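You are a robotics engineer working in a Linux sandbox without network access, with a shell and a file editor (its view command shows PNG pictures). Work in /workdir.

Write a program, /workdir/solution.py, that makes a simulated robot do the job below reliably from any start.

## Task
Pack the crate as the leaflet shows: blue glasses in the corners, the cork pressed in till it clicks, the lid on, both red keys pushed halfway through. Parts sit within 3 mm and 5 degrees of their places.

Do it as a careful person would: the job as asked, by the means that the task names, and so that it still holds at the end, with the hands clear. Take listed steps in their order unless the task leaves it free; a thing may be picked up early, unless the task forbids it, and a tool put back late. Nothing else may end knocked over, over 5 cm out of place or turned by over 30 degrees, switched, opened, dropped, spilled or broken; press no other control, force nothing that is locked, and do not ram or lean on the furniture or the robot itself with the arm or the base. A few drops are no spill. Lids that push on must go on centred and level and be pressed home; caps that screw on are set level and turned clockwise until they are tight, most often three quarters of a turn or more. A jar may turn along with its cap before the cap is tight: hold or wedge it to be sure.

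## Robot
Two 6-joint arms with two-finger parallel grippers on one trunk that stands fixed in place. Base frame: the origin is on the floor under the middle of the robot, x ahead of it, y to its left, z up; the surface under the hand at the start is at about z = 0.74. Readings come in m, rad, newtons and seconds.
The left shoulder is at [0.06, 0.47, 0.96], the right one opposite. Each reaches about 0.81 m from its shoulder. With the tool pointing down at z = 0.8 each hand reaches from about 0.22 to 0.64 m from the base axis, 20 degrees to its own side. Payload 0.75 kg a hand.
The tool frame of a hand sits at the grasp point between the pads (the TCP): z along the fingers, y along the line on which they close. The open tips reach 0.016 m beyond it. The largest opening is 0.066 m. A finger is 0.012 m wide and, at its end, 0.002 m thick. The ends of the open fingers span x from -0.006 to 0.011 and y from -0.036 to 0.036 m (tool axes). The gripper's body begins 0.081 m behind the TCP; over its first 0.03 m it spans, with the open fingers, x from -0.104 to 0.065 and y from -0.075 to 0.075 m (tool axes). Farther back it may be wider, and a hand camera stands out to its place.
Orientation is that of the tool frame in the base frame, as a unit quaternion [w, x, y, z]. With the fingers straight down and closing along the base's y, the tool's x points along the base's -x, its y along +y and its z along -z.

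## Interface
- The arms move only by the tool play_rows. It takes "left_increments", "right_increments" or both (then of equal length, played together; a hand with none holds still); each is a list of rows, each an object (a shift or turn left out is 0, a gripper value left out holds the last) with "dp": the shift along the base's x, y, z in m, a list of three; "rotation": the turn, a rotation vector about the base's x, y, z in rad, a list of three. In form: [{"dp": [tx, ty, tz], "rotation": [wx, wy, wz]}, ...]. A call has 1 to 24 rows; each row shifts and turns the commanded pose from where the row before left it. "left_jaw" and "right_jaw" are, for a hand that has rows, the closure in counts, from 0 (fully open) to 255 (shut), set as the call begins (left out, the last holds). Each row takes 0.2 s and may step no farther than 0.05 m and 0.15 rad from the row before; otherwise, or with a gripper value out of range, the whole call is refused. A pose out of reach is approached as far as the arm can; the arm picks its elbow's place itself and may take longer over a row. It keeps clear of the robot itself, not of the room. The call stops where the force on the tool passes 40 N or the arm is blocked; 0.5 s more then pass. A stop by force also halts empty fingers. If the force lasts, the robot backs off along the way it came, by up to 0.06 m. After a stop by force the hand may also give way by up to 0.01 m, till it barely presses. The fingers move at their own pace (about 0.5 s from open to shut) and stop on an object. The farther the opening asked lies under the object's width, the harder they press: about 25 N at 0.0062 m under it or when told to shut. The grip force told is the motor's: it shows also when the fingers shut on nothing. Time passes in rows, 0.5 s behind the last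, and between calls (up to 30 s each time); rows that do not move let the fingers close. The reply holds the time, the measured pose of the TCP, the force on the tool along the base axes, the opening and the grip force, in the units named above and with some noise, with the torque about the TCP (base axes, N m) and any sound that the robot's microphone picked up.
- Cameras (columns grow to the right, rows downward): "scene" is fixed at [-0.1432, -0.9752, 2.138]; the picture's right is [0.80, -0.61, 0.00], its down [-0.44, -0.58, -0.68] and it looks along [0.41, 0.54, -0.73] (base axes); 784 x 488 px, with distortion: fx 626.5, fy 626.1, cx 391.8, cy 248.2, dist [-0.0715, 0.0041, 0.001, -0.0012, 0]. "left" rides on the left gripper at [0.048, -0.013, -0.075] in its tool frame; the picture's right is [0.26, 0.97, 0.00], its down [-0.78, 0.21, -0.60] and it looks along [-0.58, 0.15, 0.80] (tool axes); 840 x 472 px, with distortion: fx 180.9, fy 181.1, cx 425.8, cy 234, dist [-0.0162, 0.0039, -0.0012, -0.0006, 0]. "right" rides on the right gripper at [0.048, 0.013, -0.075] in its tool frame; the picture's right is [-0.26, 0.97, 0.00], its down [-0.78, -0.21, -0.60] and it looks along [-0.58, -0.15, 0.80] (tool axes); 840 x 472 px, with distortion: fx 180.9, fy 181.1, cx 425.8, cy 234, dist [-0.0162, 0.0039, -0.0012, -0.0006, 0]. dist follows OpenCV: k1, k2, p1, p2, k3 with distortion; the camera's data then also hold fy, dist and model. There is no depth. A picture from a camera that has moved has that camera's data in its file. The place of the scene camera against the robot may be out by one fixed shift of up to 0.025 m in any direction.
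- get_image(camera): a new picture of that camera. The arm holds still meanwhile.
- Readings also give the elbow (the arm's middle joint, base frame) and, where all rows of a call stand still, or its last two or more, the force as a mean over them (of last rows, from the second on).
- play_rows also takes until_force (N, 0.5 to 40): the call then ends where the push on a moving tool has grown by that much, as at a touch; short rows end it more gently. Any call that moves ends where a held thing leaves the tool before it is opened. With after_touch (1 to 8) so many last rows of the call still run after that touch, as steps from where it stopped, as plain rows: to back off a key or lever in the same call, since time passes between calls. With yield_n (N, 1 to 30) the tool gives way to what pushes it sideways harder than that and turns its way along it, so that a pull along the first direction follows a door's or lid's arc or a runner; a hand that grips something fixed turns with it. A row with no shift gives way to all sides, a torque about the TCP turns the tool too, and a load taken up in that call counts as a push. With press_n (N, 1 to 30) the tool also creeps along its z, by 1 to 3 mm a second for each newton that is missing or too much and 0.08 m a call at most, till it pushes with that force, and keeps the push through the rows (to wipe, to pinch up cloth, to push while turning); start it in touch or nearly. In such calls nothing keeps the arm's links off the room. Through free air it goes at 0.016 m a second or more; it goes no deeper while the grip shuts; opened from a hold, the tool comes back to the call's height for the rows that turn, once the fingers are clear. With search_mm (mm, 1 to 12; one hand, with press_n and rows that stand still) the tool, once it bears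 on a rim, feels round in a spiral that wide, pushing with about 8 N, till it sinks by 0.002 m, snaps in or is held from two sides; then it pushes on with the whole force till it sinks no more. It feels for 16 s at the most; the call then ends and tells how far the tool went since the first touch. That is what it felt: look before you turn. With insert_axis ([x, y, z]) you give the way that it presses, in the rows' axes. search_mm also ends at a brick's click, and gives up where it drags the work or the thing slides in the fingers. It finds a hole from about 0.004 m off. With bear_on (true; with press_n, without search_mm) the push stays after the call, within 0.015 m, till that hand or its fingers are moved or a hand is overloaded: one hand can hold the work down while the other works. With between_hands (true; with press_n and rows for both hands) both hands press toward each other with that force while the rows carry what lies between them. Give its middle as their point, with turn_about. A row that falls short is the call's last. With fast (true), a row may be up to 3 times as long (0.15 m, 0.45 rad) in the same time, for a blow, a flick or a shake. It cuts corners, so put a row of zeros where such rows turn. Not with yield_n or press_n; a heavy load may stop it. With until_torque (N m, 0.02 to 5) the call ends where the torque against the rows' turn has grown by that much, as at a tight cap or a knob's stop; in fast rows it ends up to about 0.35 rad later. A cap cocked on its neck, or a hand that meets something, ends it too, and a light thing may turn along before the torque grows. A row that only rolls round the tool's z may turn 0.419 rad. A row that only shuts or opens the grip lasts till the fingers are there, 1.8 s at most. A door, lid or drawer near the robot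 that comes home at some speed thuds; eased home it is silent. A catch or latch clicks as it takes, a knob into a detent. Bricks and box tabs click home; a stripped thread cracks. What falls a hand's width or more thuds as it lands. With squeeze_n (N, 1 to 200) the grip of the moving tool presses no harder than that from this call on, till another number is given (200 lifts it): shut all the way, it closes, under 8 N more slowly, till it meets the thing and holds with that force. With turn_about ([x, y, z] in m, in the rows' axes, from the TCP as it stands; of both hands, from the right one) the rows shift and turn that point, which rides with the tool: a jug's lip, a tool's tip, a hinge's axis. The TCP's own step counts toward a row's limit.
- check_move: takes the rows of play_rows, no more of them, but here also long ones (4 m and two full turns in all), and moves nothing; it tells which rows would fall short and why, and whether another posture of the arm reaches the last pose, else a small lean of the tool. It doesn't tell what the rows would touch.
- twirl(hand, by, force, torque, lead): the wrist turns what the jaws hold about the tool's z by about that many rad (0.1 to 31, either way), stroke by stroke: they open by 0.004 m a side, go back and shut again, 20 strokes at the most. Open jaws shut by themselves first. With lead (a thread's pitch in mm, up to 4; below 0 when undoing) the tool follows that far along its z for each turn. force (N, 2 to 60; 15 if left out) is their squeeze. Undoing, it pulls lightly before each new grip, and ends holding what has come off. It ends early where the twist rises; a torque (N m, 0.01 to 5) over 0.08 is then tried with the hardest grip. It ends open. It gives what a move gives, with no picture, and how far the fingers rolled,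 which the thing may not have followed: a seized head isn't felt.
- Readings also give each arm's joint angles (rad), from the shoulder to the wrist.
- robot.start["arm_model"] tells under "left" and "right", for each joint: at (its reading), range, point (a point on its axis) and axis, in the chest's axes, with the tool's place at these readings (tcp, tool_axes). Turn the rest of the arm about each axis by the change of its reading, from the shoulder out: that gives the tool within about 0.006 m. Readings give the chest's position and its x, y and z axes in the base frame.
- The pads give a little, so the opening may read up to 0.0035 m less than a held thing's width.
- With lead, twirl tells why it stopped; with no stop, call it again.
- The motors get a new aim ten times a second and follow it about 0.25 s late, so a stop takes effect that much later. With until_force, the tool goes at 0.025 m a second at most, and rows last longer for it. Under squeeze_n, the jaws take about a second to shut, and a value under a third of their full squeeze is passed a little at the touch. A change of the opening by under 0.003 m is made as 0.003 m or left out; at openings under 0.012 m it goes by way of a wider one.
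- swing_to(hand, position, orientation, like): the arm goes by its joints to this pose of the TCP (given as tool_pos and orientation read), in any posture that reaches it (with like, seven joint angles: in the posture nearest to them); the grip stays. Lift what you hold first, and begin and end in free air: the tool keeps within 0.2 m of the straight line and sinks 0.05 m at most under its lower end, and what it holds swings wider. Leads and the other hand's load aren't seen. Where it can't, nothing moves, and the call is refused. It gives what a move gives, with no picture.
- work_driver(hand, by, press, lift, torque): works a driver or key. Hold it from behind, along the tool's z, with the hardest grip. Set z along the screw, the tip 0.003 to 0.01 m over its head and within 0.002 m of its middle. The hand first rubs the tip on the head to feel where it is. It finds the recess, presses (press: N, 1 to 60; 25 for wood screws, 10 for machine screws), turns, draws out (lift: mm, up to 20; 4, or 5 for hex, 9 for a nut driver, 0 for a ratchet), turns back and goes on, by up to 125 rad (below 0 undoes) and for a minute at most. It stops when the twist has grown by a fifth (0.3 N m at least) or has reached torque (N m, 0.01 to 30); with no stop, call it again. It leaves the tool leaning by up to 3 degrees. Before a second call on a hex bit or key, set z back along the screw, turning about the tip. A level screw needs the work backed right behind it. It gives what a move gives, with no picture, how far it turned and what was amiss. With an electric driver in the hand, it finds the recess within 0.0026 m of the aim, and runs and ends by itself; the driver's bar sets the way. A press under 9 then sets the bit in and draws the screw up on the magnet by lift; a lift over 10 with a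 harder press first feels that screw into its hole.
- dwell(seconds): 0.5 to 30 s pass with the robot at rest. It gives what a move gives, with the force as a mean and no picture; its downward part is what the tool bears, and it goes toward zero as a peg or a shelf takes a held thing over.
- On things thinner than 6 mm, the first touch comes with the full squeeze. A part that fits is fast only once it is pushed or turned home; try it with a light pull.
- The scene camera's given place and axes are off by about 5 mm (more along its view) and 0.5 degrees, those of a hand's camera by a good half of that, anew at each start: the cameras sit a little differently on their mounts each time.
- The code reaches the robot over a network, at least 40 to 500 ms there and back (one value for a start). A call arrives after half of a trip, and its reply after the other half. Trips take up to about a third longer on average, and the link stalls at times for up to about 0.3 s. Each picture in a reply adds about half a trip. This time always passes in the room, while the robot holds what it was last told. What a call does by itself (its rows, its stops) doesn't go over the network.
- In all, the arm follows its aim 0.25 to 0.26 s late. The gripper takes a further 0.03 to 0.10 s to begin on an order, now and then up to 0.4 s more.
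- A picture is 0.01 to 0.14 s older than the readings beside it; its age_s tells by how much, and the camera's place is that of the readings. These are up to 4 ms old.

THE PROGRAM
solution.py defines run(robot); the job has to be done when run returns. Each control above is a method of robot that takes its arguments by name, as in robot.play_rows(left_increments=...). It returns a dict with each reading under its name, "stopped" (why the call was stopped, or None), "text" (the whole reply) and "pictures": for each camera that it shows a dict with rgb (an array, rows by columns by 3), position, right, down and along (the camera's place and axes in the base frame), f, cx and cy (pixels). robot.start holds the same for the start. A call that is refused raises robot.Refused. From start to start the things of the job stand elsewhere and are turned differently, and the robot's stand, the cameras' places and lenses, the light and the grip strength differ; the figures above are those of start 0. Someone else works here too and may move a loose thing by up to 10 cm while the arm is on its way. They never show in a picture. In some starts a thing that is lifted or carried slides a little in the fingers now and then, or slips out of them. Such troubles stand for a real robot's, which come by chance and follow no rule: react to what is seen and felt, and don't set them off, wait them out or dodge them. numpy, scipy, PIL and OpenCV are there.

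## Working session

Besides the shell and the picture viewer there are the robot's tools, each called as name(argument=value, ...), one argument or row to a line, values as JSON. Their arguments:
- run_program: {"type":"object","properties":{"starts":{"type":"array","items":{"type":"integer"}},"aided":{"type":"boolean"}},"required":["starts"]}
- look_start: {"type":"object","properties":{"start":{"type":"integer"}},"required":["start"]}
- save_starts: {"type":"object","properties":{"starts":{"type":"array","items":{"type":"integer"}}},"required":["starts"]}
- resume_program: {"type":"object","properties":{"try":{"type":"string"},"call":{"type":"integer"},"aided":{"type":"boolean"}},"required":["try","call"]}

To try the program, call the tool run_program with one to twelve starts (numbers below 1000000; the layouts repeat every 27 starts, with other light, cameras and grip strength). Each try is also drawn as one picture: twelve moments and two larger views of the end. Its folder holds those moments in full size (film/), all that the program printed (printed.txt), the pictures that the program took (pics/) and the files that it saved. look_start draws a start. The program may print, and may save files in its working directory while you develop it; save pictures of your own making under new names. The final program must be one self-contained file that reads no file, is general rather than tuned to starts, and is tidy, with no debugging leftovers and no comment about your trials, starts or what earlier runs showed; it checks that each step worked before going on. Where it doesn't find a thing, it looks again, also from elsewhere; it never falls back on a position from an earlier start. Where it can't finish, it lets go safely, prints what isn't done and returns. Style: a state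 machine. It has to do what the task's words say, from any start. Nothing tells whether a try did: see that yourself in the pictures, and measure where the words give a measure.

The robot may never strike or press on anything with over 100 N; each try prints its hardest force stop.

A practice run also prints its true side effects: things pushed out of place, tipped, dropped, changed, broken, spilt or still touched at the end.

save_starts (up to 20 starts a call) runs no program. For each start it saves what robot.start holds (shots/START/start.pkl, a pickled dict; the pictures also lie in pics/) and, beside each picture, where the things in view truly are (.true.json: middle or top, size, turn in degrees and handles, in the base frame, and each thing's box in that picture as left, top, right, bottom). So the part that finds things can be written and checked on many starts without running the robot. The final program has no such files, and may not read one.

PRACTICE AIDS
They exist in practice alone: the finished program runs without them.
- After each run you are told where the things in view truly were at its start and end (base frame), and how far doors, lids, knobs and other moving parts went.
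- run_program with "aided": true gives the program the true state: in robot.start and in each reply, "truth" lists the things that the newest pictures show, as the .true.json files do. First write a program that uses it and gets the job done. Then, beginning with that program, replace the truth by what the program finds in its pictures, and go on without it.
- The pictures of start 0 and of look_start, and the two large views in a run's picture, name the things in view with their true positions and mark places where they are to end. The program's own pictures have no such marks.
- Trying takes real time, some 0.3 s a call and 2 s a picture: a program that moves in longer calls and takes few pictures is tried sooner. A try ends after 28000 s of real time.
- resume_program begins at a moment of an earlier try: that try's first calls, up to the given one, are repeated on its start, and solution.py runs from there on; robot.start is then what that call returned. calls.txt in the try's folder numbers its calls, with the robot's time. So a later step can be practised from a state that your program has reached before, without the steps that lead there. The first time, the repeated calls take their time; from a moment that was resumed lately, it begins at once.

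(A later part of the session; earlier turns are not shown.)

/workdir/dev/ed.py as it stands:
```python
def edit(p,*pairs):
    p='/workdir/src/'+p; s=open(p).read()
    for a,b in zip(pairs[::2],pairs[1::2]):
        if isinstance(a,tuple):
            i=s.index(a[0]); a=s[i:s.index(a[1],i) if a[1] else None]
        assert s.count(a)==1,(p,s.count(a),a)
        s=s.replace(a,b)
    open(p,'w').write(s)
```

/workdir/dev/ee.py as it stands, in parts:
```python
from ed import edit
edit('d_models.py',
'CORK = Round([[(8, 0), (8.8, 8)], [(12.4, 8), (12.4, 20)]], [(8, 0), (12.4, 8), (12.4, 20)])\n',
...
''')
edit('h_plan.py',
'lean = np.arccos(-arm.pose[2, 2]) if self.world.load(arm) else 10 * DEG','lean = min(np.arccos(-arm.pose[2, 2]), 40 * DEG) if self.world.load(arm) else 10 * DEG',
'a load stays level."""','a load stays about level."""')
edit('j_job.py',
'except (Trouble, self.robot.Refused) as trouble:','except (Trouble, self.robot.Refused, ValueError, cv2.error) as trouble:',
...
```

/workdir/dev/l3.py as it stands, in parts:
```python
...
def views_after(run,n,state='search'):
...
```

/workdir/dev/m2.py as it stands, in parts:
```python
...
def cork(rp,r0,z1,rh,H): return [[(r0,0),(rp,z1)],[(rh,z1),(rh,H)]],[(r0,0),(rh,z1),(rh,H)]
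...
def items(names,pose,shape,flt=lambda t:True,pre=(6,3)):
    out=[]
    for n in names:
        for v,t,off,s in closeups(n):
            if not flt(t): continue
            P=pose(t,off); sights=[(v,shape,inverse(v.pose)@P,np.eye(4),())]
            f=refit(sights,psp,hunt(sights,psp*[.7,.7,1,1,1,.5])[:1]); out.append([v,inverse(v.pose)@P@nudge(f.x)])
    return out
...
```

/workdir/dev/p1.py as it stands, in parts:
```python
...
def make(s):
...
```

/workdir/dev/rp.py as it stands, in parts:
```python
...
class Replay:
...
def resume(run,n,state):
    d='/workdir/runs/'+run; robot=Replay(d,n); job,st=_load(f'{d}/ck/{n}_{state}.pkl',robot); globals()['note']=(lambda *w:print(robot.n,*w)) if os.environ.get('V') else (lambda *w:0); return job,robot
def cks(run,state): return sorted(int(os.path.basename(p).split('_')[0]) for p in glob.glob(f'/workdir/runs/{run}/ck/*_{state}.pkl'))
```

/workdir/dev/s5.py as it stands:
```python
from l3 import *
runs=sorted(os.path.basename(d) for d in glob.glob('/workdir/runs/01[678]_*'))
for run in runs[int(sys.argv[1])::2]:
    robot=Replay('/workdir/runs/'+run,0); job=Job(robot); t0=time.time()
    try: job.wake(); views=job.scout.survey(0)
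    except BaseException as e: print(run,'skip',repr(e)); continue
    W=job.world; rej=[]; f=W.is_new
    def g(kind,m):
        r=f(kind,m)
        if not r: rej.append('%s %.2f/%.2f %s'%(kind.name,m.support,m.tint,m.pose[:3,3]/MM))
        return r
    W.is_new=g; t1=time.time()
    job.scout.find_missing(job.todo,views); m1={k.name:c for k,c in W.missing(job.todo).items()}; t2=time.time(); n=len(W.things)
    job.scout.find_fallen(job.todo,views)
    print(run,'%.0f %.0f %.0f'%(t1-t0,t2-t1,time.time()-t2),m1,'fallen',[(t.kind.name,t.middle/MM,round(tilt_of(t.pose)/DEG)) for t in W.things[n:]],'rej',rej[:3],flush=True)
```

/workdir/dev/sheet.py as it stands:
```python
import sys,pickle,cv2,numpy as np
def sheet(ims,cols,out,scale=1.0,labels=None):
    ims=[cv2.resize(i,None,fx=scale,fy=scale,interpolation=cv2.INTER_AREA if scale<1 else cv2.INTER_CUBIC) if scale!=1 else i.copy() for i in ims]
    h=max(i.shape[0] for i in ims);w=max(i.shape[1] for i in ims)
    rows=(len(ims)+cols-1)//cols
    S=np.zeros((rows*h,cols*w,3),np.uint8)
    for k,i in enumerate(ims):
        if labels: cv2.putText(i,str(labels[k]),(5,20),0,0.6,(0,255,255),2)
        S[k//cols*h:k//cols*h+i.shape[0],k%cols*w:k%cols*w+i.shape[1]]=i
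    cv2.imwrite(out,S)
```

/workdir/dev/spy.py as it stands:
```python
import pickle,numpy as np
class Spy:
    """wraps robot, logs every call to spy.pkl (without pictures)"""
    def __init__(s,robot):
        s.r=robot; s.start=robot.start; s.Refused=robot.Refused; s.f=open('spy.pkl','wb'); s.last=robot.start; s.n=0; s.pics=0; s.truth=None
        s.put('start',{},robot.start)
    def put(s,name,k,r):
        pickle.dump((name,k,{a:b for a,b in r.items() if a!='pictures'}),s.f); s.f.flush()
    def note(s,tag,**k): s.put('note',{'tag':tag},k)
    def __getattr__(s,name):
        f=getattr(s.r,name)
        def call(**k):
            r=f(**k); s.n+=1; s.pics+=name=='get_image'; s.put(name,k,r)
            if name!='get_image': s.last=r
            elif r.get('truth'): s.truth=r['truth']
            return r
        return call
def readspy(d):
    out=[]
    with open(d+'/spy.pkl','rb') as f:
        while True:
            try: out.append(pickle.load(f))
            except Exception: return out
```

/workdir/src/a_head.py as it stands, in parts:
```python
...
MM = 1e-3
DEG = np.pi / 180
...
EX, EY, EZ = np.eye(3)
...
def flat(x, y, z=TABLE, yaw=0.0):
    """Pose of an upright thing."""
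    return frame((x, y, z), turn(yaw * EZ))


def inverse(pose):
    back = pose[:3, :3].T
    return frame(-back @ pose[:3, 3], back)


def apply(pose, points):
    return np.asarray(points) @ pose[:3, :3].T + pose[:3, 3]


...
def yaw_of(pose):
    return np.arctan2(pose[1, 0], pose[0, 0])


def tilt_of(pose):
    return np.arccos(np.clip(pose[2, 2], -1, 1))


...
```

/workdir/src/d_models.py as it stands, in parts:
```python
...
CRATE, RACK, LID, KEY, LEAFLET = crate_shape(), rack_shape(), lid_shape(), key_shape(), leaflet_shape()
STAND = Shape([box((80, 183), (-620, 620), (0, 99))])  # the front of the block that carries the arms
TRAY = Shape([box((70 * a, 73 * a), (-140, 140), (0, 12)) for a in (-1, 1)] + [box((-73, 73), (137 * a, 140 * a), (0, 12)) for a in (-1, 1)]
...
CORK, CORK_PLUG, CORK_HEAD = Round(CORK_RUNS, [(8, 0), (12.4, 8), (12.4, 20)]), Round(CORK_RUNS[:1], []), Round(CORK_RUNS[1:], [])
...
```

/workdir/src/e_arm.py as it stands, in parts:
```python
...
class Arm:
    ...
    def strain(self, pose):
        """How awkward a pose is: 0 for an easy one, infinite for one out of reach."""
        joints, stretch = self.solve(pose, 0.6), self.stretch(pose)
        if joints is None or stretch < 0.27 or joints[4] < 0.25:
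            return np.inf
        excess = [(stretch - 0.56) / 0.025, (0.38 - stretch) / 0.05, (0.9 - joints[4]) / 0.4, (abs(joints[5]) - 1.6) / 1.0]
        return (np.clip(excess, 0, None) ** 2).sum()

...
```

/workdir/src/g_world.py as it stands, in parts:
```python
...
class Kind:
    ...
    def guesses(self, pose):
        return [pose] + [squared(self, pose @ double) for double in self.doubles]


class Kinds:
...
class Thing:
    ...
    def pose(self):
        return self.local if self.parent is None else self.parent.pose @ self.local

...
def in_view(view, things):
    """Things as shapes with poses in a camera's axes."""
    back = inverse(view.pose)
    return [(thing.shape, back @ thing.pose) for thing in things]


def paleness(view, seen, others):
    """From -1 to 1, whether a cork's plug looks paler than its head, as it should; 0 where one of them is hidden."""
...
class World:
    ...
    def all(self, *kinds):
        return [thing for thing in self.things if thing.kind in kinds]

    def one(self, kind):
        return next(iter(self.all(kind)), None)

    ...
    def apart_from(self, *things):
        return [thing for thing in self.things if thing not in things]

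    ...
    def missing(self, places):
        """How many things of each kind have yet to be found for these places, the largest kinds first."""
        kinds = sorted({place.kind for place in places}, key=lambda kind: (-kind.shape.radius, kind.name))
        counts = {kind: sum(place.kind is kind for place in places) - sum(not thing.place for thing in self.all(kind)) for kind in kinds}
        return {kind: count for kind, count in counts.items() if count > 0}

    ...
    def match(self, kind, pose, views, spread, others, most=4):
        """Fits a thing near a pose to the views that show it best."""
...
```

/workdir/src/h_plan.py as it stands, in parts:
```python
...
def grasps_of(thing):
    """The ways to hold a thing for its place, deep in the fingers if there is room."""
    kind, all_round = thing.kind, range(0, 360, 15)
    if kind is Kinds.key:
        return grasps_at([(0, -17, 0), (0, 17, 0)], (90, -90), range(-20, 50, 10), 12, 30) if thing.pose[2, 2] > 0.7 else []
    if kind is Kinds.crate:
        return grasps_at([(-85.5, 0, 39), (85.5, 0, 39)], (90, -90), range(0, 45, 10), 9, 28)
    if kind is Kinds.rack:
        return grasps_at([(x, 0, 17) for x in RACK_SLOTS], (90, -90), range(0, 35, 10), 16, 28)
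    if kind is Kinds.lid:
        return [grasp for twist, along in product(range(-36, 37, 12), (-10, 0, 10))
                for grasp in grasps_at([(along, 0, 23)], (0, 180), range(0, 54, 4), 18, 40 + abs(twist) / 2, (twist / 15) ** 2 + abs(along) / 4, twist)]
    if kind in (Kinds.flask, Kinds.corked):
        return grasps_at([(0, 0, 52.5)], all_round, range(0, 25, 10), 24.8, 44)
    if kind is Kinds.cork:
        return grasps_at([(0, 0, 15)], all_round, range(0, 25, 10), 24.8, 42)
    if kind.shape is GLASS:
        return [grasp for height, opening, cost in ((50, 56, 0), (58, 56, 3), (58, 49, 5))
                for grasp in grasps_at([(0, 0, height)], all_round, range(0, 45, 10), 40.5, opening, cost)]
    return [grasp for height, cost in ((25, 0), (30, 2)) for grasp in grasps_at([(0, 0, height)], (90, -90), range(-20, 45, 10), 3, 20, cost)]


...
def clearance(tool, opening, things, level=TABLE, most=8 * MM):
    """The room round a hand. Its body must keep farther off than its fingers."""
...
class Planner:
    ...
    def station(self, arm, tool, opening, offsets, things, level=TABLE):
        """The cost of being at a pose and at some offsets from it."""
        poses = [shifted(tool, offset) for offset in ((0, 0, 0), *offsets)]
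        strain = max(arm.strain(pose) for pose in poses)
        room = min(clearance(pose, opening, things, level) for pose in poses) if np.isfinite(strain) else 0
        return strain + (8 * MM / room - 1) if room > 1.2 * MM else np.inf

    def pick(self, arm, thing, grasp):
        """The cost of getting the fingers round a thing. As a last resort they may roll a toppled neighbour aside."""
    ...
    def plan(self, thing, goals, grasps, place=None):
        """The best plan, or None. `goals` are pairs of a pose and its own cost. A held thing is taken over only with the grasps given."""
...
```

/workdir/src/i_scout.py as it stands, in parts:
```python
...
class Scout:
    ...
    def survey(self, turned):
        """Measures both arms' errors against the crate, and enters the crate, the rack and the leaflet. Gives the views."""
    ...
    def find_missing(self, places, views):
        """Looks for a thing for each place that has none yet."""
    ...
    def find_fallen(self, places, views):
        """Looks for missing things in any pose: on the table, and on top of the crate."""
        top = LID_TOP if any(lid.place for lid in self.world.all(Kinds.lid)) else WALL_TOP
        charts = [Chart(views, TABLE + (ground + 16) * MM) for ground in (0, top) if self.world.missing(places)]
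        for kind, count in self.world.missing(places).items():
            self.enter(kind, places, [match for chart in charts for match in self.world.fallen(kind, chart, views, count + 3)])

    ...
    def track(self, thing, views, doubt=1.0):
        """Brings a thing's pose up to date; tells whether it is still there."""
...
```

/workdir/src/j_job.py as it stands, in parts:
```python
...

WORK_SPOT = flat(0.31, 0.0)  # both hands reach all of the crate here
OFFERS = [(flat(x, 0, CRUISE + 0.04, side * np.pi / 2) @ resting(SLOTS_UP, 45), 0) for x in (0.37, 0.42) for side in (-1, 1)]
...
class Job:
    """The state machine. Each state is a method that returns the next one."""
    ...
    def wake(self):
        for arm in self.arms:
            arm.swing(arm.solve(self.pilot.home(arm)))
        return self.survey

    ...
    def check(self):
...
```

```bash
cd /workdir/dev && grep -l "has been moved" ../runs/01[678]*/log.txt; ls ../runs/017_*/calls.txt; sed -i "s#^runs=.*#runs=sorted(os.path.basename(d) for d in glob.glob('/workdir/runs/01[78]_*') if os.path.exists(d+'/calls.txt'))#; s#try: job.wake(); views=job.scout.survey(0)#try:\n        job.wake()\n        try: views=job.scout.survey(0)\n        except Trouble: views=job.scout.survey(-12*DEG)#" s5.py; pkill -f s5.py; (python s5.py 0 > /tmp/s5a.txt 2>&1 &) ; timeout 570 python s5.py 1 > /tmp/s5b.txt 2>&1; sleep 30; cat /tmp/s5a.txt /tmp/s5b.txt | cut -c1-330
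```

```text
../runs/016_start0/log.txt
../runs/016_start9/log.txt
../runs/017_start42/log.txt
../runs/017_start52/log.txt
../runs/017_start41/calls.txt
../runs/017_start42/calls.txt
../runs/017_start43/calls.txt
../runs/017_start45/calls.txt
../runs/017_start46/calls.txt
../runs/017_start48/calls.txt
../runs/017_start49/calls.txt
../runs/017_start50/calls.txt
../runs/017_start51/calls.txt
../runs/017_start52/calls.txt
../runs/017_start53/calls.txt
017_start41 17 10 0 {} fallen [] rej []
017_start43 17 10 13 {'key': 1} fallen [] rej []
017_start46 18 12 0 {} fallen [] rej []
017_start49 16 11 12 {'key': 1} fallen [('key', array([641.4,  86.1, 748.8]), 77)] rej []
017_start51 18 11 0 {} fallen [] rej []
017_start42 19 10 0 {} fallen [] rej []
017_start45 18 11 0 {} fallen [] rej []
017_start48 skip StopIteration('diverged at 1: swing_to vs start')
017_start50 18 11 0 {} fallen [] rej []
017_start52 19 10 18 {'cork': 1} fallen [] rej []
018_start60 skip StopIteration('diverged at 29: swing_to vs play_rows')
018_start62 19 11 0 {} fallen [] rej []
```

```bash
cd /workdir/dev && tail -n3 /tmp/s5a.txt | cut -c1-400; grep -n "found cork\|take cork" ../runs/017_start52/log.txt | cut -c1-150; grep -n "found key\|trouble" ../runs/017_start43/log.txt | cut -c1-150; (python p1.py 0 2 4 6 8 10 12 14 16 18 20 22 24 26 > /tmp/p1a.txt 2>&1 &); timeout 570 python p1.py 1 3 5 7 9 11 13 15 17 19 21 23 25 > /tmp/p1b.txt 2>&1; sleep 20; cat /tmp/p1a.txt /tmp/p1b.txt | cut -c1-220
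```

```text
017_start46 18 12 0 {} fallen [] rej []
017_start49 16 11 12 {'key': 1} fallen [('key', array([641.4,  86.1, 748.8]), 77)] rej []
017_start51 18 11 0 {} fallen [] rej []
58: 102  40  285 found cork 0.71 0.99 [485.3 377.8 757.1] 5
143: 351 100  751 take cork left 1.5 [485.8 377.9 758.3] lean 5 stretch 0.425 to [311.3 -1.1 796.7]
26:  39  17  117 found key 0.68 0.98 [334.9 255.3 746.2] 1
51:  86  32  303 found key 0.71 0.98 [642.5 80.1 746.4] 2
184: 425 112 1075 trouble: the right arm was stopped: stopped in row 4 (right hand): the held thing left the tool; the commanded pose is now the measu
234: 537 135 1354 trouble: the right arm was stopped: stopped in row 10 (right hand): the force on the tool passed its limit at 42 N (the readings are
255: 592 145 1494 trouble: the right arm was stopped: stopped in row 7 (right hand): the held thing left the tool; the commanded pose is now the measu
261: 615 153 1551 found key 0.77 0.99 [334.1 253.4 746.3] 1
319: 726 172 1807 trouble: the right arm was stopped: stopped in row 11 (right hand): the held thing left the tool; the commanded pose is now the meas
0 19s *crateL:2.0/29 lidR:4.1/40 keyL:4.2/9 *keyL:9.2/35 keyL:2.0/9
2 2s *keyL:3.7/4 TROUBLE the divider with its slots up is out of reach
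4 9s *crateL:2.2/29 via lidR:4.0/44 keyL:3.5/9 keyL:2.7/0
6 0s TROUBLE the divider with its slots up is out of reach
8 11s *crateL:2.1/29 via lidR:2.6/36 keyL:3.3/9 keyL:3.8/0
10 0s TROUBLE the divider with its slots up is out of reach
12 12s *crateL:1.6/29 via lidR:15.1/51 keyL:4.1/20 keyL:2.7/9
14 13s *crateL:2.6/29 lidR:3.0/40 keyL:4.2/9 *keyL:16.6/45 keyL:2.1/9
16 10s *crateL:1.8/29 via lidR:5.1/51 keyL:4.4/20 *keyL:9.3/35 keyL:2.0/9
18 7s *keyL:3.3/4 *crateL:3.1/40 via lidR:3.3/40 keyL:3.6/20 keyL:2.4/0
20 9s *crateR:4.4/40 lidR:2.3/36 keyR:7.9/29 *keyL:11.5/0 keyL:2.1/9
22 9s *crateL:2.5/29 lidR:3.8/40 keyL:3.2/20 *keyL:11.7/40 keyL:2.1/9
24 0s TROUBLE the divider with its slots up is out of reach
26 6s *crateL:0.4/20 via lidR:3.7/44 keyL:3.3/9 keyL:2.3/9
1 8s *crateL:1.4/20 lidR:2.5/36 keyL:3.4/9 keyL:3.4/0
3 3s *keyL:8.6/20 TROUBLE the divider with its slots up is out of reach
5 2s *flaskL:3.0/0 TROUBLE the divider with its slots up is out of reach
7 0s TROUBLE the divider with its slots up is out of reach
9 1s TROUBLE the divider with its slots up is out of reach
11 1s TROUBLE the divider with its slots up is out of reach
13 1s TROUBLE the divider with its slots up is out of reach
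15 17s *crateL:1.6/29 lidR:1.8/32 keyL:3.8/9 *keyL:8.0/30 keyL:2.0/9
17 53s *crateL:3.9/40 lidR:3.8/40 keyL:3.3/9 *keyL:17.2/15 *keyL:8.7/19 keyL:4.3/19
19 7s *keyR:2.6/0 *crateL:3.1/40 lidR:3.0/40 keyR:4.4/0 keyL:2.5/9
21 33s upL:5.5/9 *glassR:8.6/10 *glassR:8.8/0 *glassR:12.4/0 *glassR:12.6/0 TROUBLE the lid is out of reach
23 6s *crateL:3.2/29 via lidR:5.1/48 keyL:3.5/20 keyL:3.5/0
25 33s upL:5.2/9 *glassR:9.0/20 *glassR:8.2/10 *glassR:8.7/0 *glassR:13.0/0 TROUBLE the lid is out of reach
```

```bash
cd /workdir/dev && cat ../src/f_calib.py | sed -n 20,67p; cat > z1.py <<'E'
from rp import *
np.set_printoptions(precision=1,suppress=True,linewidth=220,formatter={'float':lambda x:'%5.1f'%x})
for d in sorted(glob.glob('/workdir/runs/01[78]_*')):
    run=os.path.basename(d)
    try: job,robot=resume(run,cks(run,'choose')[3],'choose')
    except Exception as e: continue
    print(run,*[a.errors[6:]/MM for a in job.arms],*[a.errors[:6]/DEG for a in job.arms])
E
python z1.py
```

```text
    spread = np.r_[[3 * MM] * 3, [0.25 * DEG] * 3]
    fit = refit(sights, spread, hunt(sights, spread)[[0, 4, 12]])
    if fit.support > 0.45:
        lopsided = np.array([0.25 * MM, -0.35 * MM * arm.side, 0, -0.05 * DEG * arm.side, -0.2 * DEG, 0])
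        arm.mount = nudge(lopsided) @ inverse(nudge(fit.x)) @ arm.mount
    return fit


class Calibration:
    """Finds both arms' joint offsets from their pictures of things that stand level and still."""

    SPREAD = np.r_[np.array([1, 1, 1, 4, 4, 4]) * DEG, [10 * MM] * 3]

    def __init__(self, arms):
        self.arms, self.sightings, self.landmarks = arms, [], []

    def locate(self, view, shape, pose, spread, tint=None, others=()):
        """A sighting's numbers: the shape's pose in the camera's axes, and the root of its weight."""
        pivot = inverse(view.arm.mount)
        sights = [(view, shape, pivot, inverse(view.pose @ pivot) @ pose, others)]
        fit = refit(sights, 2 * spread + np.r_[[4 * MM] * 3, [2 * DEG] * 3], hunt(sights, spread, tint)[[0, 8]])
        floor = np.diag(np.r_[[0.4 * MM] * 3, [0.1 * DEG] * 3] ** 2)
        root = np.linalg.cholesky(np.linalg.inv(fit.covariance + floor)).T
        return nudge(fit.x) @ sights[0][3], root, fit

    def add(self, view, seen, root):
        """Enters a sighting of the newest landmark."""
        self.sightings.append(Sighting(view.arm, view.joints, seen, root, len(self.landmarks) - 1))
        self.solve()

    def solve(self):
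        arms = list(self.arms)

        def places(x):
            return [stepped(pose, [*step[:2], 0, 0, 0, step[2]]) for pose, step in zip(self.landmarks, x[18:].reshape(-1, 3))]

        def misses(x):
            poses = places(x)
            errors = {arm: x[9 * k:9 * k + 9] for k, arm in enumerate(arms)}
            gaps = [s.root @ difference(inverse(s.arm.pose_at(s.joints, errors[s.arm])) @ poses[s.landmark] @ inverse(s.seen), np.eye(4))
                    for s in self.sightings]
            return np.r_[np.ravel(gaps), x[:18] / np.tile(self.SPREAD, 2), x[18:]]

        start = np.r_[arms[0].errors, arms[1].errors, np.zeros(3 * len(self.landmarks))]
        result = least_squares(misses, start, x_scale=0.01, loss="soft_l1", f_scale=2.0, max_nfev=15)
        self.landmarks = places(result.x)
        for k, arm in enumerate(arms):
            arm.errors = result.x[9 * k:9 * k + 9]
017_start42 [ -0.9  -0.6   0.8] [  0.9   0.6  -0.2] [ -0.7   0.5  -0.2   2.5  -0.1   0.5] [  0.6   0.1  -0.1  -1.1  -0.2  -2.5]
017_start43 [ -1.0   1.2   0.9] [  1.0  -1.2   0.6] [  0.8   0.0   0.1  -2.7  -2.4  -2.2] [ -1.0   0.2  -0.0   2.5  -1.3  -6.6]
017_start46 [  1.3  -0.5  -1.9] [ -1.3   0.5  -0.4] [ -0.3  -0.0  -0.2  -0.3  -0.8  -3.1] [  0.6   0.3  -0.1  -3.3   0.3  -1.9]
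017_start49 [ -1.8   0.8  -1.4] [  1.8  -0.8  -1.5] [ -0.2   0.1  -0.4  -0.6  -2.0  -1.6] [ -0.1   0.3  -0.6  -0.5   1.2   1.7]
017_start51 [  2.5  -2.1  -1.7] [ -2.5   2.1  -0.3] [ -0.3   0.0  -0.3  -0.4   0.1   5.0] [  0.7  -0.0   0.4  -4.1  -0.2   2.6]
017_start52 [  4.3  -0.9  -1.5] [ -4.3   0.9   2.3] [ -0.4   0.1  -0.1   2.0   2.3   1.2] [  1.3   0.6  -0.5  -3.3  -0.9  -1.7]
018_start60 [ -9.6  -1.7  -1.2] [  9.6   1.7  -0.2] [ -1.5   0.7  -1.0   4.5  -2.7  -1.2] [ -0.2   0.1   0.1   0.3   2.1  -2.2]
018_start61 [ -2.7   1.4  -0.6] [  2.7  -1.4  -1.2] [  0.2  -0.0   0.0   0.2  -0.4  -1.2] [ -0.7  -0.0  -0.4   2.9   0.6   1.1]
018_start62 [  4.5   1.1  -0.9] [ -4.5  -1.1   1.0] [  1.4  -0.4   0.3  -5.4  -0.4  -1.0] [ -0.5   0.0   0.2   0.1  -1.6   2.1]
018_start63 [  4.0  -0.0   0.0] [ -4.0   0.0  -0.1] [  0.2   0.0  -0.2  -1.3   0.2  -0.7] [  0.4   0.6  -0.9  -1.6  -0.4  -3.2]
```

```bash
cd /workdir/dev && python - <<'E'
from ed import edit
edit('d_models.py','(0, 99))])','(0, 96))])')
edit('h_plan.py','[(-85.5, 0, 39), (85.5, 0, 39)], (90, -90), range(0, 45, 10)','[(-85.5, 0, 44), (85.5, 0, 44)], (90, -90), range(0, 45, 5)')
E
(python p1.py 0 2 4 6 8 10 12 14 16 18 20 22 24 26 > /tmp/p1a.txt 2>&1 &); timeout 570 python p1.py 1 3 5 7 9 11 13 15 17 19 21 23 25 > /tmp/p1b.txt 2>&1; sleep 5; cat /tmp/p1a.txt /tmp/p1b.txt | cut -c1-220
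```

```text
0 10s *crateL:2.0/29 lidR:4.1/40 keyL:4.2/9 *keyL:9.2/35 keyL:2.0/9
2 10s *crateL:2.6/4 lidR:2.1/36 keyL:4.2/9 *keyL:5.2/5 keyL:2.1/9
4 6s *crateL:2.2/29 via lidR:4.0/44 keyL:3.5/9 keyL:2.7/0
6 7s *keyL:3.1/5 *crateL:6.6/10 *rackL:0.0/10 *rackL:0.0/0 lidR:5.2/48 keyL:5.2/20 keyL:2.0/9
8 6s *crateL:2.1/29 via lidR:2.6/36 keyL:3.3/9 keyL:3.8/0
10 36s *crateR:2.6/4 *rackL:0.0/10 *rackL:0.0/0 lidR:4.3/44 keyL:4.7/20 *keyL:19.6/25 *keyL:8.7/19 keyL:4.3/19
12 6s *crateL:1.5/25 via lidR:14.5/51 keyL:4.1/20 keyL:2.7/9
14 9s *crateL:2.6/4 lidR:3.0/40 keyL:4.2/9 *keyL:16.6/45 keyL:2.1/9
16 10s *crateL:1.8/25 via lidR:5.1/51 keyL:4.4/20 *keyL:9.3/35 keyL:2.0/9
18 7s *keyL:3.3/4 *crateL:2.6/4 via lidR:3.3/40 keyL:5.2/20 keyL:2.4/0
20 10s *crateR:2.6/4 lidR:2.3/36 keyR:7.9/29 *keyL:11.5/0 keyL:2.1/9
22 9s *crateL:2.4/35 lidR:3.8/40 keyL:3.2/20 *keyL:11.7/40 keyL:2.1/9
24 7s *keyR:3.2/9 *keyL:2.2/4 *crateL:7.0/10 *rackL:1.3/10 *rackL:0.5/0 lidR:4.5/44 keyR:2.5/9 keyL:2.5/10
1 7s *crateL:1.0/25 lidR:2.5/36 keyL:3.4/9 keyL:3.4/0
3 10s *crateL:2.6/4 lidR:7.6/48 keyL:4.2/9 *keyL:10.3/29 keyL:2.1/9
5 9s *crateL:2.6/4 lidR:1.7/32 keyL:4.8/10 *keyL:7.6/25 keyL:2.0/9
7 7s *keyL:2.4/4 *crateR:2.7/4 lidR:1.0/24 keyL:3.4/20 keyL:4.1/20
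9 6s *crateL:2.6/4 via lidR:2.8/36 keyL:3.2/20 keyL:2.1/0
11 8s *keyL:4.9/14 *crateL:2.6/4 via lidR:2.5/36 keyL:3.3/20 keyL:6.5/0
13 10s *keyL:2.2/4 *crateL:6.9/10 *rackL:0.8/0 *rackL:0.5/0 lidR:3.4/40 keyL:3.4/20 *keyL:12.0/45 keyL:2.0/9
15 10s *crateL:1.6/29 lidR:1.8/32 keyL:3.8/9 *keyL:8.0/30 keyL:2.0/9
17 38s *crateL:2.6/4 lidR:3.8/40 keyL:3.3/9 *keyL:17.2/15 *keyL:8.7/19 keyL:4.3/19
19 7s *keyR:2.6/0 *crateL:2.6/4 lidR:3.0/40 keyR:4.4/0 keyL:2.5/9
21 6s *crateL:2.6/4 lidR:4.1/40 keyL:3.3/20 keyL:2.8/0
23 6s *crateL:2.6/4 via lidR:5.1/48 keyL:3.5/20 keyL:3.5/0
25 6s *crateL:2.6/4 via lidR:2.8/36 keyL:3.2/20 keyL:2.8/0
```

```bash
cd /workdir/dev && cat > z6.py <<'E'
from p1 import *
np.set_printoptions(precision=3,suppress=True,linewidth=220)
for s in (17,5):
    job=make(s); c=job.crate; print(s,c.pose[:3,3],yaw_of(c.pose)/DEG)
    rows=[]
    for arm in job.arms:
        for g in grasps_of(c):
            end=WORK_SPOT@inverse(g.held); oth=job.world.apart_from(c)
            a=job.planner.pick(arm,c,g); b=job.planner.station(arm,end,g.opening,[.025*EZ],oth)
            if np.isfinite(a): rows.append((round(g.cost+a+b,1),arm.hand,g.pose[:3,3],g.pose[:3,2],round(g.cost,1),round(a,1),round(b,1),round(arm.strain(end),1),round(clearance(end,g.opening,job.world.all(Kinds.stand),most=.03)/MM),round(clearance(end,g.opening,oth,most=.03)/MM)))
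    for r in sorted(rows,key=lambda r:r[0])[:9]: print(*r)
E
python z6.py
```

```text
17 [0.463 0.062 0.74 ] -10.0
2.6 left [-0.086 -0.005  0.056] [ 0. -0. -1.] 0.0 0.0 2.6 0.0 2 2
2.6 left [-0.086 -0.004  0.056] [ 0.    -0.087 -0.996] 0.0 0.0 2.6 0.0 2 2
3.9 left [0.086 0.003 0.057] [ 0.    -0.574 -0.819] 1.4 1.9 0.6 0.6 30 30
3.9 left [0.086 0.004 0.056] [ 0.    -0.643 -0.766] 2.0 1.3 0.7 0.7 30 30
4.5 left [-0.086  0.005  0.056] [ 0.  0. -1.] 0.0 0.5 4.0 1.4 2 2
4.6 left [-0.086  0.004  0.056] [ 0.     0.087 -0.996] 0.0 0.5 4.1 1.5 2 2
5.2 left [-0.086 -0.003  0.057] [ 0.    -0.174 -0.985] 0.0 0.0 5.2 0.1 1 1
7.3 left [-0.086  0.003  0.057] [ 0.     0.174 -0.985] 0.0 0.6 6.6 1.6 1 1
inf left [-0.086  0.002  0.057] [ 0.     0.259 -0.966] 0.2 0.7 inf 1.6 1 1
5 [0.491 0.024 0.74 ] 3.0
2.6 left [-0.086 -0.004  0.056] [ 0.    -0.087 -0.996] 0.0 0.0 2.6 0.0 2 2
3.0 left [-0.086 -0.005  0.056] [ 0. -0. -1.] 0.0 0.4 2.6 0.0 2 2
4.2 right [-0.086  0.004  0.056] [ 0.     0.087 -0.996] 0.0 1.7 2.6 0.0 2 2
5.0 left [-0.086  0.005  0.056] [ 0.  0. -1.] 0.0 1.0 4.0 1.4 2 2
5.2 left [-0.086 -0.003  0.057] [ 0.    -0.174 -0.985] 0.0 0.0 5.2 0.1 1 1
5.7 right [-0.086  0.003  0.057] [ 0.     0.174 -0.985] 0.0 0.5 5.2 0.1 1 1
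5.8 left [-0.086  0.004  0.056] [ 0.     0.087 -0.996] 0.0 1.7 4.1 1.5 2 2
7.2 right [-0.086 -0.005  0.056] [ 0. -0. -1.] 0.0 3.2 4.0 1.4 2 2
9.9 left [-0.086  0.003  0.057] [ 0.     0.174 -0.985] 0.0 3.2 6.6 1.6 1 1
```

```bash
cd /workdir/dev && python - <<'E'
from ed import edit
edit('j_job.py','WORK_SPOT = flat(0.31, 0.0)','WORK_SPOT = flat(0.315, 0.0)')
E
(python p1.py 0 2 4 6 8 10 12 14 16 18 20 22 24 26 > /tmp/p1a.txt 2>&1 &); timeout 570 python p1.py 1 3 5 7 9 11 13 15 17 19 21 23 25 > /tmp/p1b.txt 2>&1; sleep 5; cat /tmp/p1a.txt /tmp/p1b.txt | cut -c1-220
```

```text
0 10s *crateL:0.3/4 lidR:4.1/40 keyL:4.3/9 *keyL:9.2/35 keyL:2.0/9
2 10s *crateL:0.3/4 lidR:2.1/36 keyL:4.2/20 *keyL:5.2/5 keyL:2.1/9
4 6s *crateL:0.3/4 via lidR:4.0/44 keyL:3.6/9 keyL:2.7/0
6 7s *keyL:3.1/5 *crateL:1.3/15 *rackL:0.0/10 *rackL:0.0/0 lidR:5.2/48 keyL:5.2/20 keyL:2.0/9
8 6s *crateL:0.3/4 via lidR:2.6/36 keyL:3.4/9 keyL:3.9/0
10 34s *crateR:0.3/4 *rackL:0.0/10 *rackL:0.0/0 lidR:4.3/44 keyL:4.7/20 *keyL:19.6/25 *keyL:8.7/19 keyL:4.3/19
12 6s *crateL:0.3/4 via lidR:14.4/51 keyL:4.1/20 keyL:2.7/9
14 8s *crateL:0.3/4 lidR:3.0/40 keyL:4.3/9 *keyL:16.6/45 keyL:2.1/9
16 9s *crateL:0.3/4 via lidR:5.1/51 keyL:4.4/20 *keyL:9.3/35 keyL:2.0/9
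18 7s *keyL:3.3/4 *crateL:0.3/4 via lidR:3.3/40 keyL:5.2/20 keyL:2.4/0
20 10s *crateR:0.3/4 lidR:2.3/36 keyR:8.1/29 *keyL:11.5/0 keyL:2.0/9
22 9s *crateL:0.3/4 lidR:3.8/40 keyL:3.1/20 *keyL:11.7/40 keyL:2.1/9
24 7s *keyR:3.2/9 *keyL:2.2/4 *crateL:1.4/15 *rackL:1.3/10 *rackL:0.5/0 lidR:4.5/44 keyR:2.5/9 keyL:2.5/10
1 6s *crateL:0.3/4 lidR:2.5/36 keyL:3.9/9 keyL:3.4/0
3 9s *crateL:0.3/4 lidR:7.6/48 keyL:4.3/9 *keyL:10.3/29 keyL:2.1/9
5 9s *crateL:0.3/4 lidR:1.7/32 keyL:4.8/10 *keyL:7.6/25 keyL:2.0/9
7 7s *keyL:2.4/4 *crateR:0.4/10 lidR:1.0/24 keyL:3.4/20 keyL:4.1/20
9 6s *crateL:0.3/4 via lidR:2.8/36 keyL:3.2/20 keyL:2.1/0
11 7s *keyL:4.9/14 *crateL:0.3/4 via lidR:2.5/36 keyL:3.3/20 keyL:6.5/0
13 9s *keyL:2.2/4 *crateL:1.4/15 *rackL:0.8/0 *rackL:0.5/0 lidR:3.4/40 keyL:3.4/20 *keyL:11.8/45 keyL:2.0/9
15 9s *crateL:0.3/4 lidR:1.8/32 keyL:3.8/9 *keyL:8.0/30 keyL:2.0/9
17 36s *crateL:0.3/4 lidR:3.8/40 keyL:3.4/9 *keyL:17.2/15 *keyL:8.7/19 keyL:4.3/19
19 7s *keyR:2.6/0 *crateL:0.3/4 lidR:3.0/40 keyR:4.5/0 keyL:2.5/9
21 6s *crateL:0.3/4 lidR:4.1/40 keyL:3.3/20 keyL:2.8/0
23 6s *crateL:0.3/4 via lidR:5.1/48 keyL:3.4/20 keyL:3.5/0
25 6s *crateL:0.3/4 via lidR:2.8/36 keyL:3.2/20 keyL:2.8/0
```

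```bash
cd /workdir/dev && cat > c4.py <<'E'
from l3 import *
rp.note=print
import builtins
for run,n in (('018_start63',133),('018_start63',158),('017_start42',276)):
    job,robot,views=views_after(run,n,'choose'); rp.note=print; cork=job.world.one(Kinds.cork)
    for k in (1,2): job.scout.track(cork,views[:k],1.0); print(run,n,round(tilt_of(cork.pose)/DEG))
for run in ('018_start61','018_start63'):
    robot=Replay('/workdir/runs/'+run,0); job=Job(robot); rp.note=lambda *w:0; job.wake(); views=job.scout.survey(0); rp.note=print
    job.scout.find_missing(job.todo,views); print({k.name:c for k,c in job.world.missing(job.todo).items()}); job.scout.find_fallen(job.todo,views)
    job.scout.track(job.world.one(Kinds.cork),views)
E
python c4.py 2>&1 | grep -v "found .* glass\|found div" | cut -c1-200 &
cat > g4.py <<'E'
from l3 import *
import re
for run in ('018_start60','018_start61','017_start42'):
    log=open(f'/workdir/runs/{run}/log.txt').read().split('\n')
    for n in cks(run,'check'):
        job,robot=resume(run,n,'check')
        for a in job.arms: a.gentle=False
        if job.plan.thing.kind.period: continue
        out=[]; rp.note=lambda *w: out.append(w[-1]) if 'check' in w[0] else 0
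        job.check()
        t=next((l for l in log if 'TRUE' in l and int(l[:4])==robot.n),'')
        print(run,n,*[o[:3] for o in out],t[20:70])
E
python g4.py 2>&1 | cut -c1-200; wait
```

```text
018_start60 173  blue cordial glass [50.0 53.0 43.0] yaw 75.0 tilt
018_start60 199  blue cordial glass [55.0 55.0 43.0] yaw -1.0 tilt
018_start60 251  blue cordial glass [-60.0 54.0 43.0] yaw -16.0 ti
018_start60 284  blue cordial glass [-54.0 55.0 43.0] yaw -15.0 ti
018_start60 311  blue cordial glass [52.0 -54.0 43.0] yaw 1.0 tilt
018_start60 339  blue cordial glass [53.0 -54.0 43.0] yaw 77.0 til
018_start61 197  blue cordial glass [55.0 55.0 43.0] yaw 79.0 tilt
018_start61 222  blue cordial glass [-57.0 56.0 43.0] yaw -11.0 ti
018_start61 272  orange cordial glass [-4.0 53.0 43.0] yaw -82.0 t
018_start61 302  orange cordial glass [-1.0 57.0 43.0] yaw 53.0 ti
018_start61 328  orange cordial glass [55.0 -1.0 43.0] yaw -72.0 t
017_start42 274  green flask [2.0 1.0 37.0] yaw -88.0 tilt 0 crate
017_start42 321  green flask [3.0 0.0 37.0] yaw -89.0 tilt 0 crate
017_start42 370  green flask [-1.0 1.0 37.0] yaw 75.0 tilt 0 crate
017_start42 400  blue cordial glass [56.0 56.0 43.0] yaw -60.0 til
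017_start42 425  blue cordial glass [-55.0 54.0 43.0] yaw 0.0 tilt
017_start42 450  blue cordial glass [54.0 -55.0 43.0] yaw 0.0 tilt
017_start42 475  blue cordial glass [-53.0 -56.0 43.0] yaw -89.0 t
017_start42 500  orange cordial glass [1.0 55.0 43.0] yaw 34.0 til
017_start42 532  orange cordial glass [55.0 -2.0 43.0] yaw -1.0 ti
017_start42 560  orange cordial glass [2.0 -54.0 43.0] yaw 0.0 til
017_start42 586  card divider [-28.0 0.0 29.0] yaw 0.0 tilt 0 crat
018_start63 133 2
018_start63 133 3
018_start63 158 4
018_start63 158 2
017_start42 276 3
017_start42 276 3
{'orange glass': 1, 'cork': 1}
{}
```

```bash
cd /workdir/dev && sed -i 's/rp\.note=/lib.note=/g; s/^from l3 import \*/from l3 import *\nimport lib/' c4.py g4.py; python c4.py 2>&1 | grep -v "found div\|found blue" | cut -c1-200 > /tmp/c4.txt & python g4.py 2>&1 | cut -c1-200; wait; cat /tmp/c4.txt; grep "found orange" ../runs/018_start61/log.txt | cut -c1-100
```

```text
018_start60 173 [-4.9 -1.2 -1.1] [-5.  -1.3 -0.9]  blue cordial glass [50.0 53.0 43.0] yaw 75.0 tilt
018_start60 199 [ 0.4  0.5 -1.1] [ 0.5  0.3 -0.9]  blue cordial glass [55.0 55.0 43.0] yaw -1.0 tilt
018_start60 251 [-4.3 -0.1 -1. ] [-4.3 -0.1 -1. ]  blue cordial glass [-60.0 54.0 43.0] yaw -16.0 ti
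018_start60 284 [ 0.7 -0.6 -1.8] [ 2.   0.1 -0.9]  blue cordial glass [-54.0 55.0 43.0] yaw -15.0 ti
018_start60 311 [-2.6  1.1 -0.4] [-2.5  1.2 -0.3]  blue cordial glass [52.0 -54.0 43.0] yaw 1.0 tilt
018_start60 339 [-1.9  0.9 -0.3] [-1.8  0.9 -0.1]  blue cordial glass [53.0 -54.0 43.0] yaw 77.0 til
018_start61 197 [-0.1  0.5 -0.8] [-0.3  0.4  0.1]  blue cordial glass [55.0 55.0 43.0] yaw 79.0 tilt
018_start61 222 [-1.4  0.7 -0.6] [-1.1  0.4  0.5]  blue cordial glass [-57.0 56.0 43.0] yaw -11.0 ti
018_start61 272 [-2.8 -0.9 -0.7] [-3.6 -1.6  0.6]  orange cordial glass [-4.0 53.0 43.0] yaw -82.0 t
018_start61 302 [-0.4  2.  -0.5] [-0.4  1.7  0. ]  orange cordial glass [-1.0 57.0 43.0] yaw 53.0 ti
018_start61 328 [ 0.1  0.1 -0.9] [-0.4 -0.3  0.1]  orange cordial glass [55.0 -1.0 43.0] yaw -72.0 t
017_start42 274 [ 1.5  0.6 -0.8] [ 1.9  1.  -0.8]  green flask [2.0 1.0 37.0] yaw -88.0 tilt 0 crate
017_start42 321 [2.7 0.2 1.3] [ 3.  -0.  -0.5]  green flask [3.0 0.0 37.0] yaw -89.0 tilt 0 crate
017_start42 370 [-1.2  1.   0.7] [-1.1  0.9 -0.7]  green flask [-1.0 1.0 37.0] yaw 75.0 tilt 0 crate
017_start42 400 [ 0.5  1.3 -1.4] [ 0.5  1.4 -0.7]  blue cordial glass [56.0 56.0 43.0] yaw -60.0 til
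017_start42 425 [ 0.4 -0.6 -0.2] [ 0.2 -0.7  0.2]  blue cordial glass [-55.0 54.0 43.0] yaw 0.0 tilt
017_start42 450 [-0.   0.6  1.5] [-0.9  0.1 -0.6]  blue cordial glass [54.0 -55.0 43.0] yaw 0.0 tilt
017_start42 475 [ 1.5  0.6 -0.9] [ 1.5 -0.7  0.1]  blue cordial glass [-53.0 -56.0 43.0] yaw -89.0 t
017_start42 500 [ 1.6  0.6 -0.3] [ 1.7  0.5 -0. ]  orange cordial glass [1.0 55.0 43.0] yaw 34.0 til
017_start42 532 [-0.4 -1.5 -1.8] [-0.3 -1.5 -1. ]  orange cordial glass [55.0 -2.0 43.0] yaw -1.0 ti
017_start42 560 [ 1.5  1.4 -0.1] [1.4 1.5 0.4]  orange cordial glass [2.0 -54.0 43.0] yaw 0.0 til
017_start42 586 [ 0.8 -1.6 -0.2] [ 0.9 -1.5  0.6]  card divider [-28.0 0.0 29.0] yaw 0.0 tilt 0 crat
  track cork 0.77 0.36 tint 1.0 40 [-1.7 -0.5  1.8] [-0.8  1.3  0. ]
018_start63 133 2
  track cork 0.8 0.5 tint 1.0 81 [-1.1 -0.3  2.5] [-1.8  1.9  0. ]
018_start63 133 3
  track cork 0.8 0.73 tint 0.91 40 [-1.   1.5  0.6] [-0.4  0.2  0. ]
018_start63 158 4
  track cork 0.81 0.68 tint 0.91 82 [-0.1 -0.9 -0.4] [-6.5  0.2 -0. ]
018_start63 158 2
  track cork 0.81 0.38 tint 1.0 40 [ 0.5 -1.7  0.1] [-1.   0.3  0. ]
017_start42 276 3
  track cork 0.84 0.54 tint 1.0 84 [-0.9 -1.3  1. ] [-3.8  1.6  0. ]
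017_start42 276 3
found lid 0.72 0.94 [ 703.2 -339.8  755.6] 0
found orange glass 0.62 0.89 [ 464.5 -225.3  777.3] 1
found orange glass 0.51 0.97 [ 469.4 -291.7  777.1] 0
found orange glass 0.5 0.95 [ 474.2 -356.6  778.1] 0
found flask 0.61 0.87 [518.5 341.6 774.3] 15
found key 0.79 1.0 [688.7 358.2 748.9] 0
found key 0.78 0.99 [325.9  82.9 746.3] 1
{'orange glass': 1, 'cork': 1}
found cork 0.86 0.97 [416.1 278.5 753. ] 93
  track cork 0.71 0.45 tint 0.97 227 [-0.  -0.   0.2] [-0.  -0.3  0.2]
found lid 0.67 0.95 [ 724.3 -247.1  755.7] 0
found orange glass 0.61 0.7 [ 483.6 -114.8  777.6] 1
found orange glass 0.57 0.87 [ 479.  -179.8  778.8] 1
found orange glass 0.49 0.97 [ 475.6 -246.4  778.7] 2
found orange glass 0.44 0.97 [ 471.1 -312.4  781.2] 1
found flask 0.57 0.9 [292.4 340.9 770.6] 2
found key 0.7 0.96 [517.  185.5 751.4] 15
found key 0.67 0.99 [354.  185.7 746.6] 1
found cork 0.65 0.89 [429.9 468.9 748.7] 2
{}
  track cork 0.65 0.55 tint 0.9 203 [ 0.4  0.3 -0. ] [ 0.6 -1.  -0. ]
  39  17   90 found orange glass 0.62 0.89 [464.5 -225.3 777.3] 1
  39  17   90 found orange glass 0.51 0.95 [474.2 -356.6 778.1] 0
  39  17   90 found orange glass 0.51 0.97 [469.4 -291.7 777.1] 0
  68  23  169 found orange glass 0.48 0.64 [429.3 -55.4 824.4] 146
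 114  35  284 found orange glass 0.56 0.96 [478.9 -418.6 781.4] 1
 246  69  549 found orange glass 0.65 0.54 [470.2 -227.3 778.6] 1
```

```bash
cd /workdir/dev && cat > c5.py <<'E'
from l3 import *
import lib
for run,n in (('018_start63',158),('018_start63',133)):
  job,robot,views=views_after(run,n,'choose'); cork=job.world.one(Kinds.cork); W=job.world; print(cork.middle/MM,tilt_of(cork.pose)/DEG)
  for vs in (views[:1],views[1:2],views[:2]):
   for sp in (np.r_[3.5*MM,3.5*MM,1.5*MM,2*DEG,2*DEG,.1*DEG],np.repeat([3.5*MM,4*DEG],3)):
    m=W.match(Kinds.cork,Kinds.cork.guesses(cork.pose)[1],vs,sp,W.apart_from(cork)); v=m.views[0]
    print(len(vs),round(m.support,2),apply(m.pose,CORK.middle)/MM,round(tilt_of(m.pose)/DEG),paleness(v,inverse(v.pose)@m.pose,in_view(v,W.apart_from(cork))))
E
python c5.py
```

```text
[421.8 509.5 746.8] 4.513780774200577
1 0.88 [421.1 509.2 748.1] 176 1.0
1 0.9 [420.9 509.8 750.9] 176 1.0
1 0.81 [421.1 508.8 746.6] 179 1.0
1 0.91 [420.5 511.5 754.3] 176 1.0
2 0.8 [421.  508.5 746.1] 179 1.0
2 0.82 [420.7 510.1 752.4] 177 1.0
[429.8 468.9 748.8] 2.50286326114827
1 0.24 [431.4 470.3 749.4] 177 -0.78703195
1 0.23 [430.8 469.8 751.8] 174 -0.78253627
1 0.45 [430.2 468.9 752.4] 176 -0.33417195
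1 0.65 [428.1 468.7 760.4] 177 -0.27169377
2 0.43 [429.5 468.6 755.7] 176 -0.3384
2 0.51 [428.  468.5 760.7] 177 -0.2671075
```

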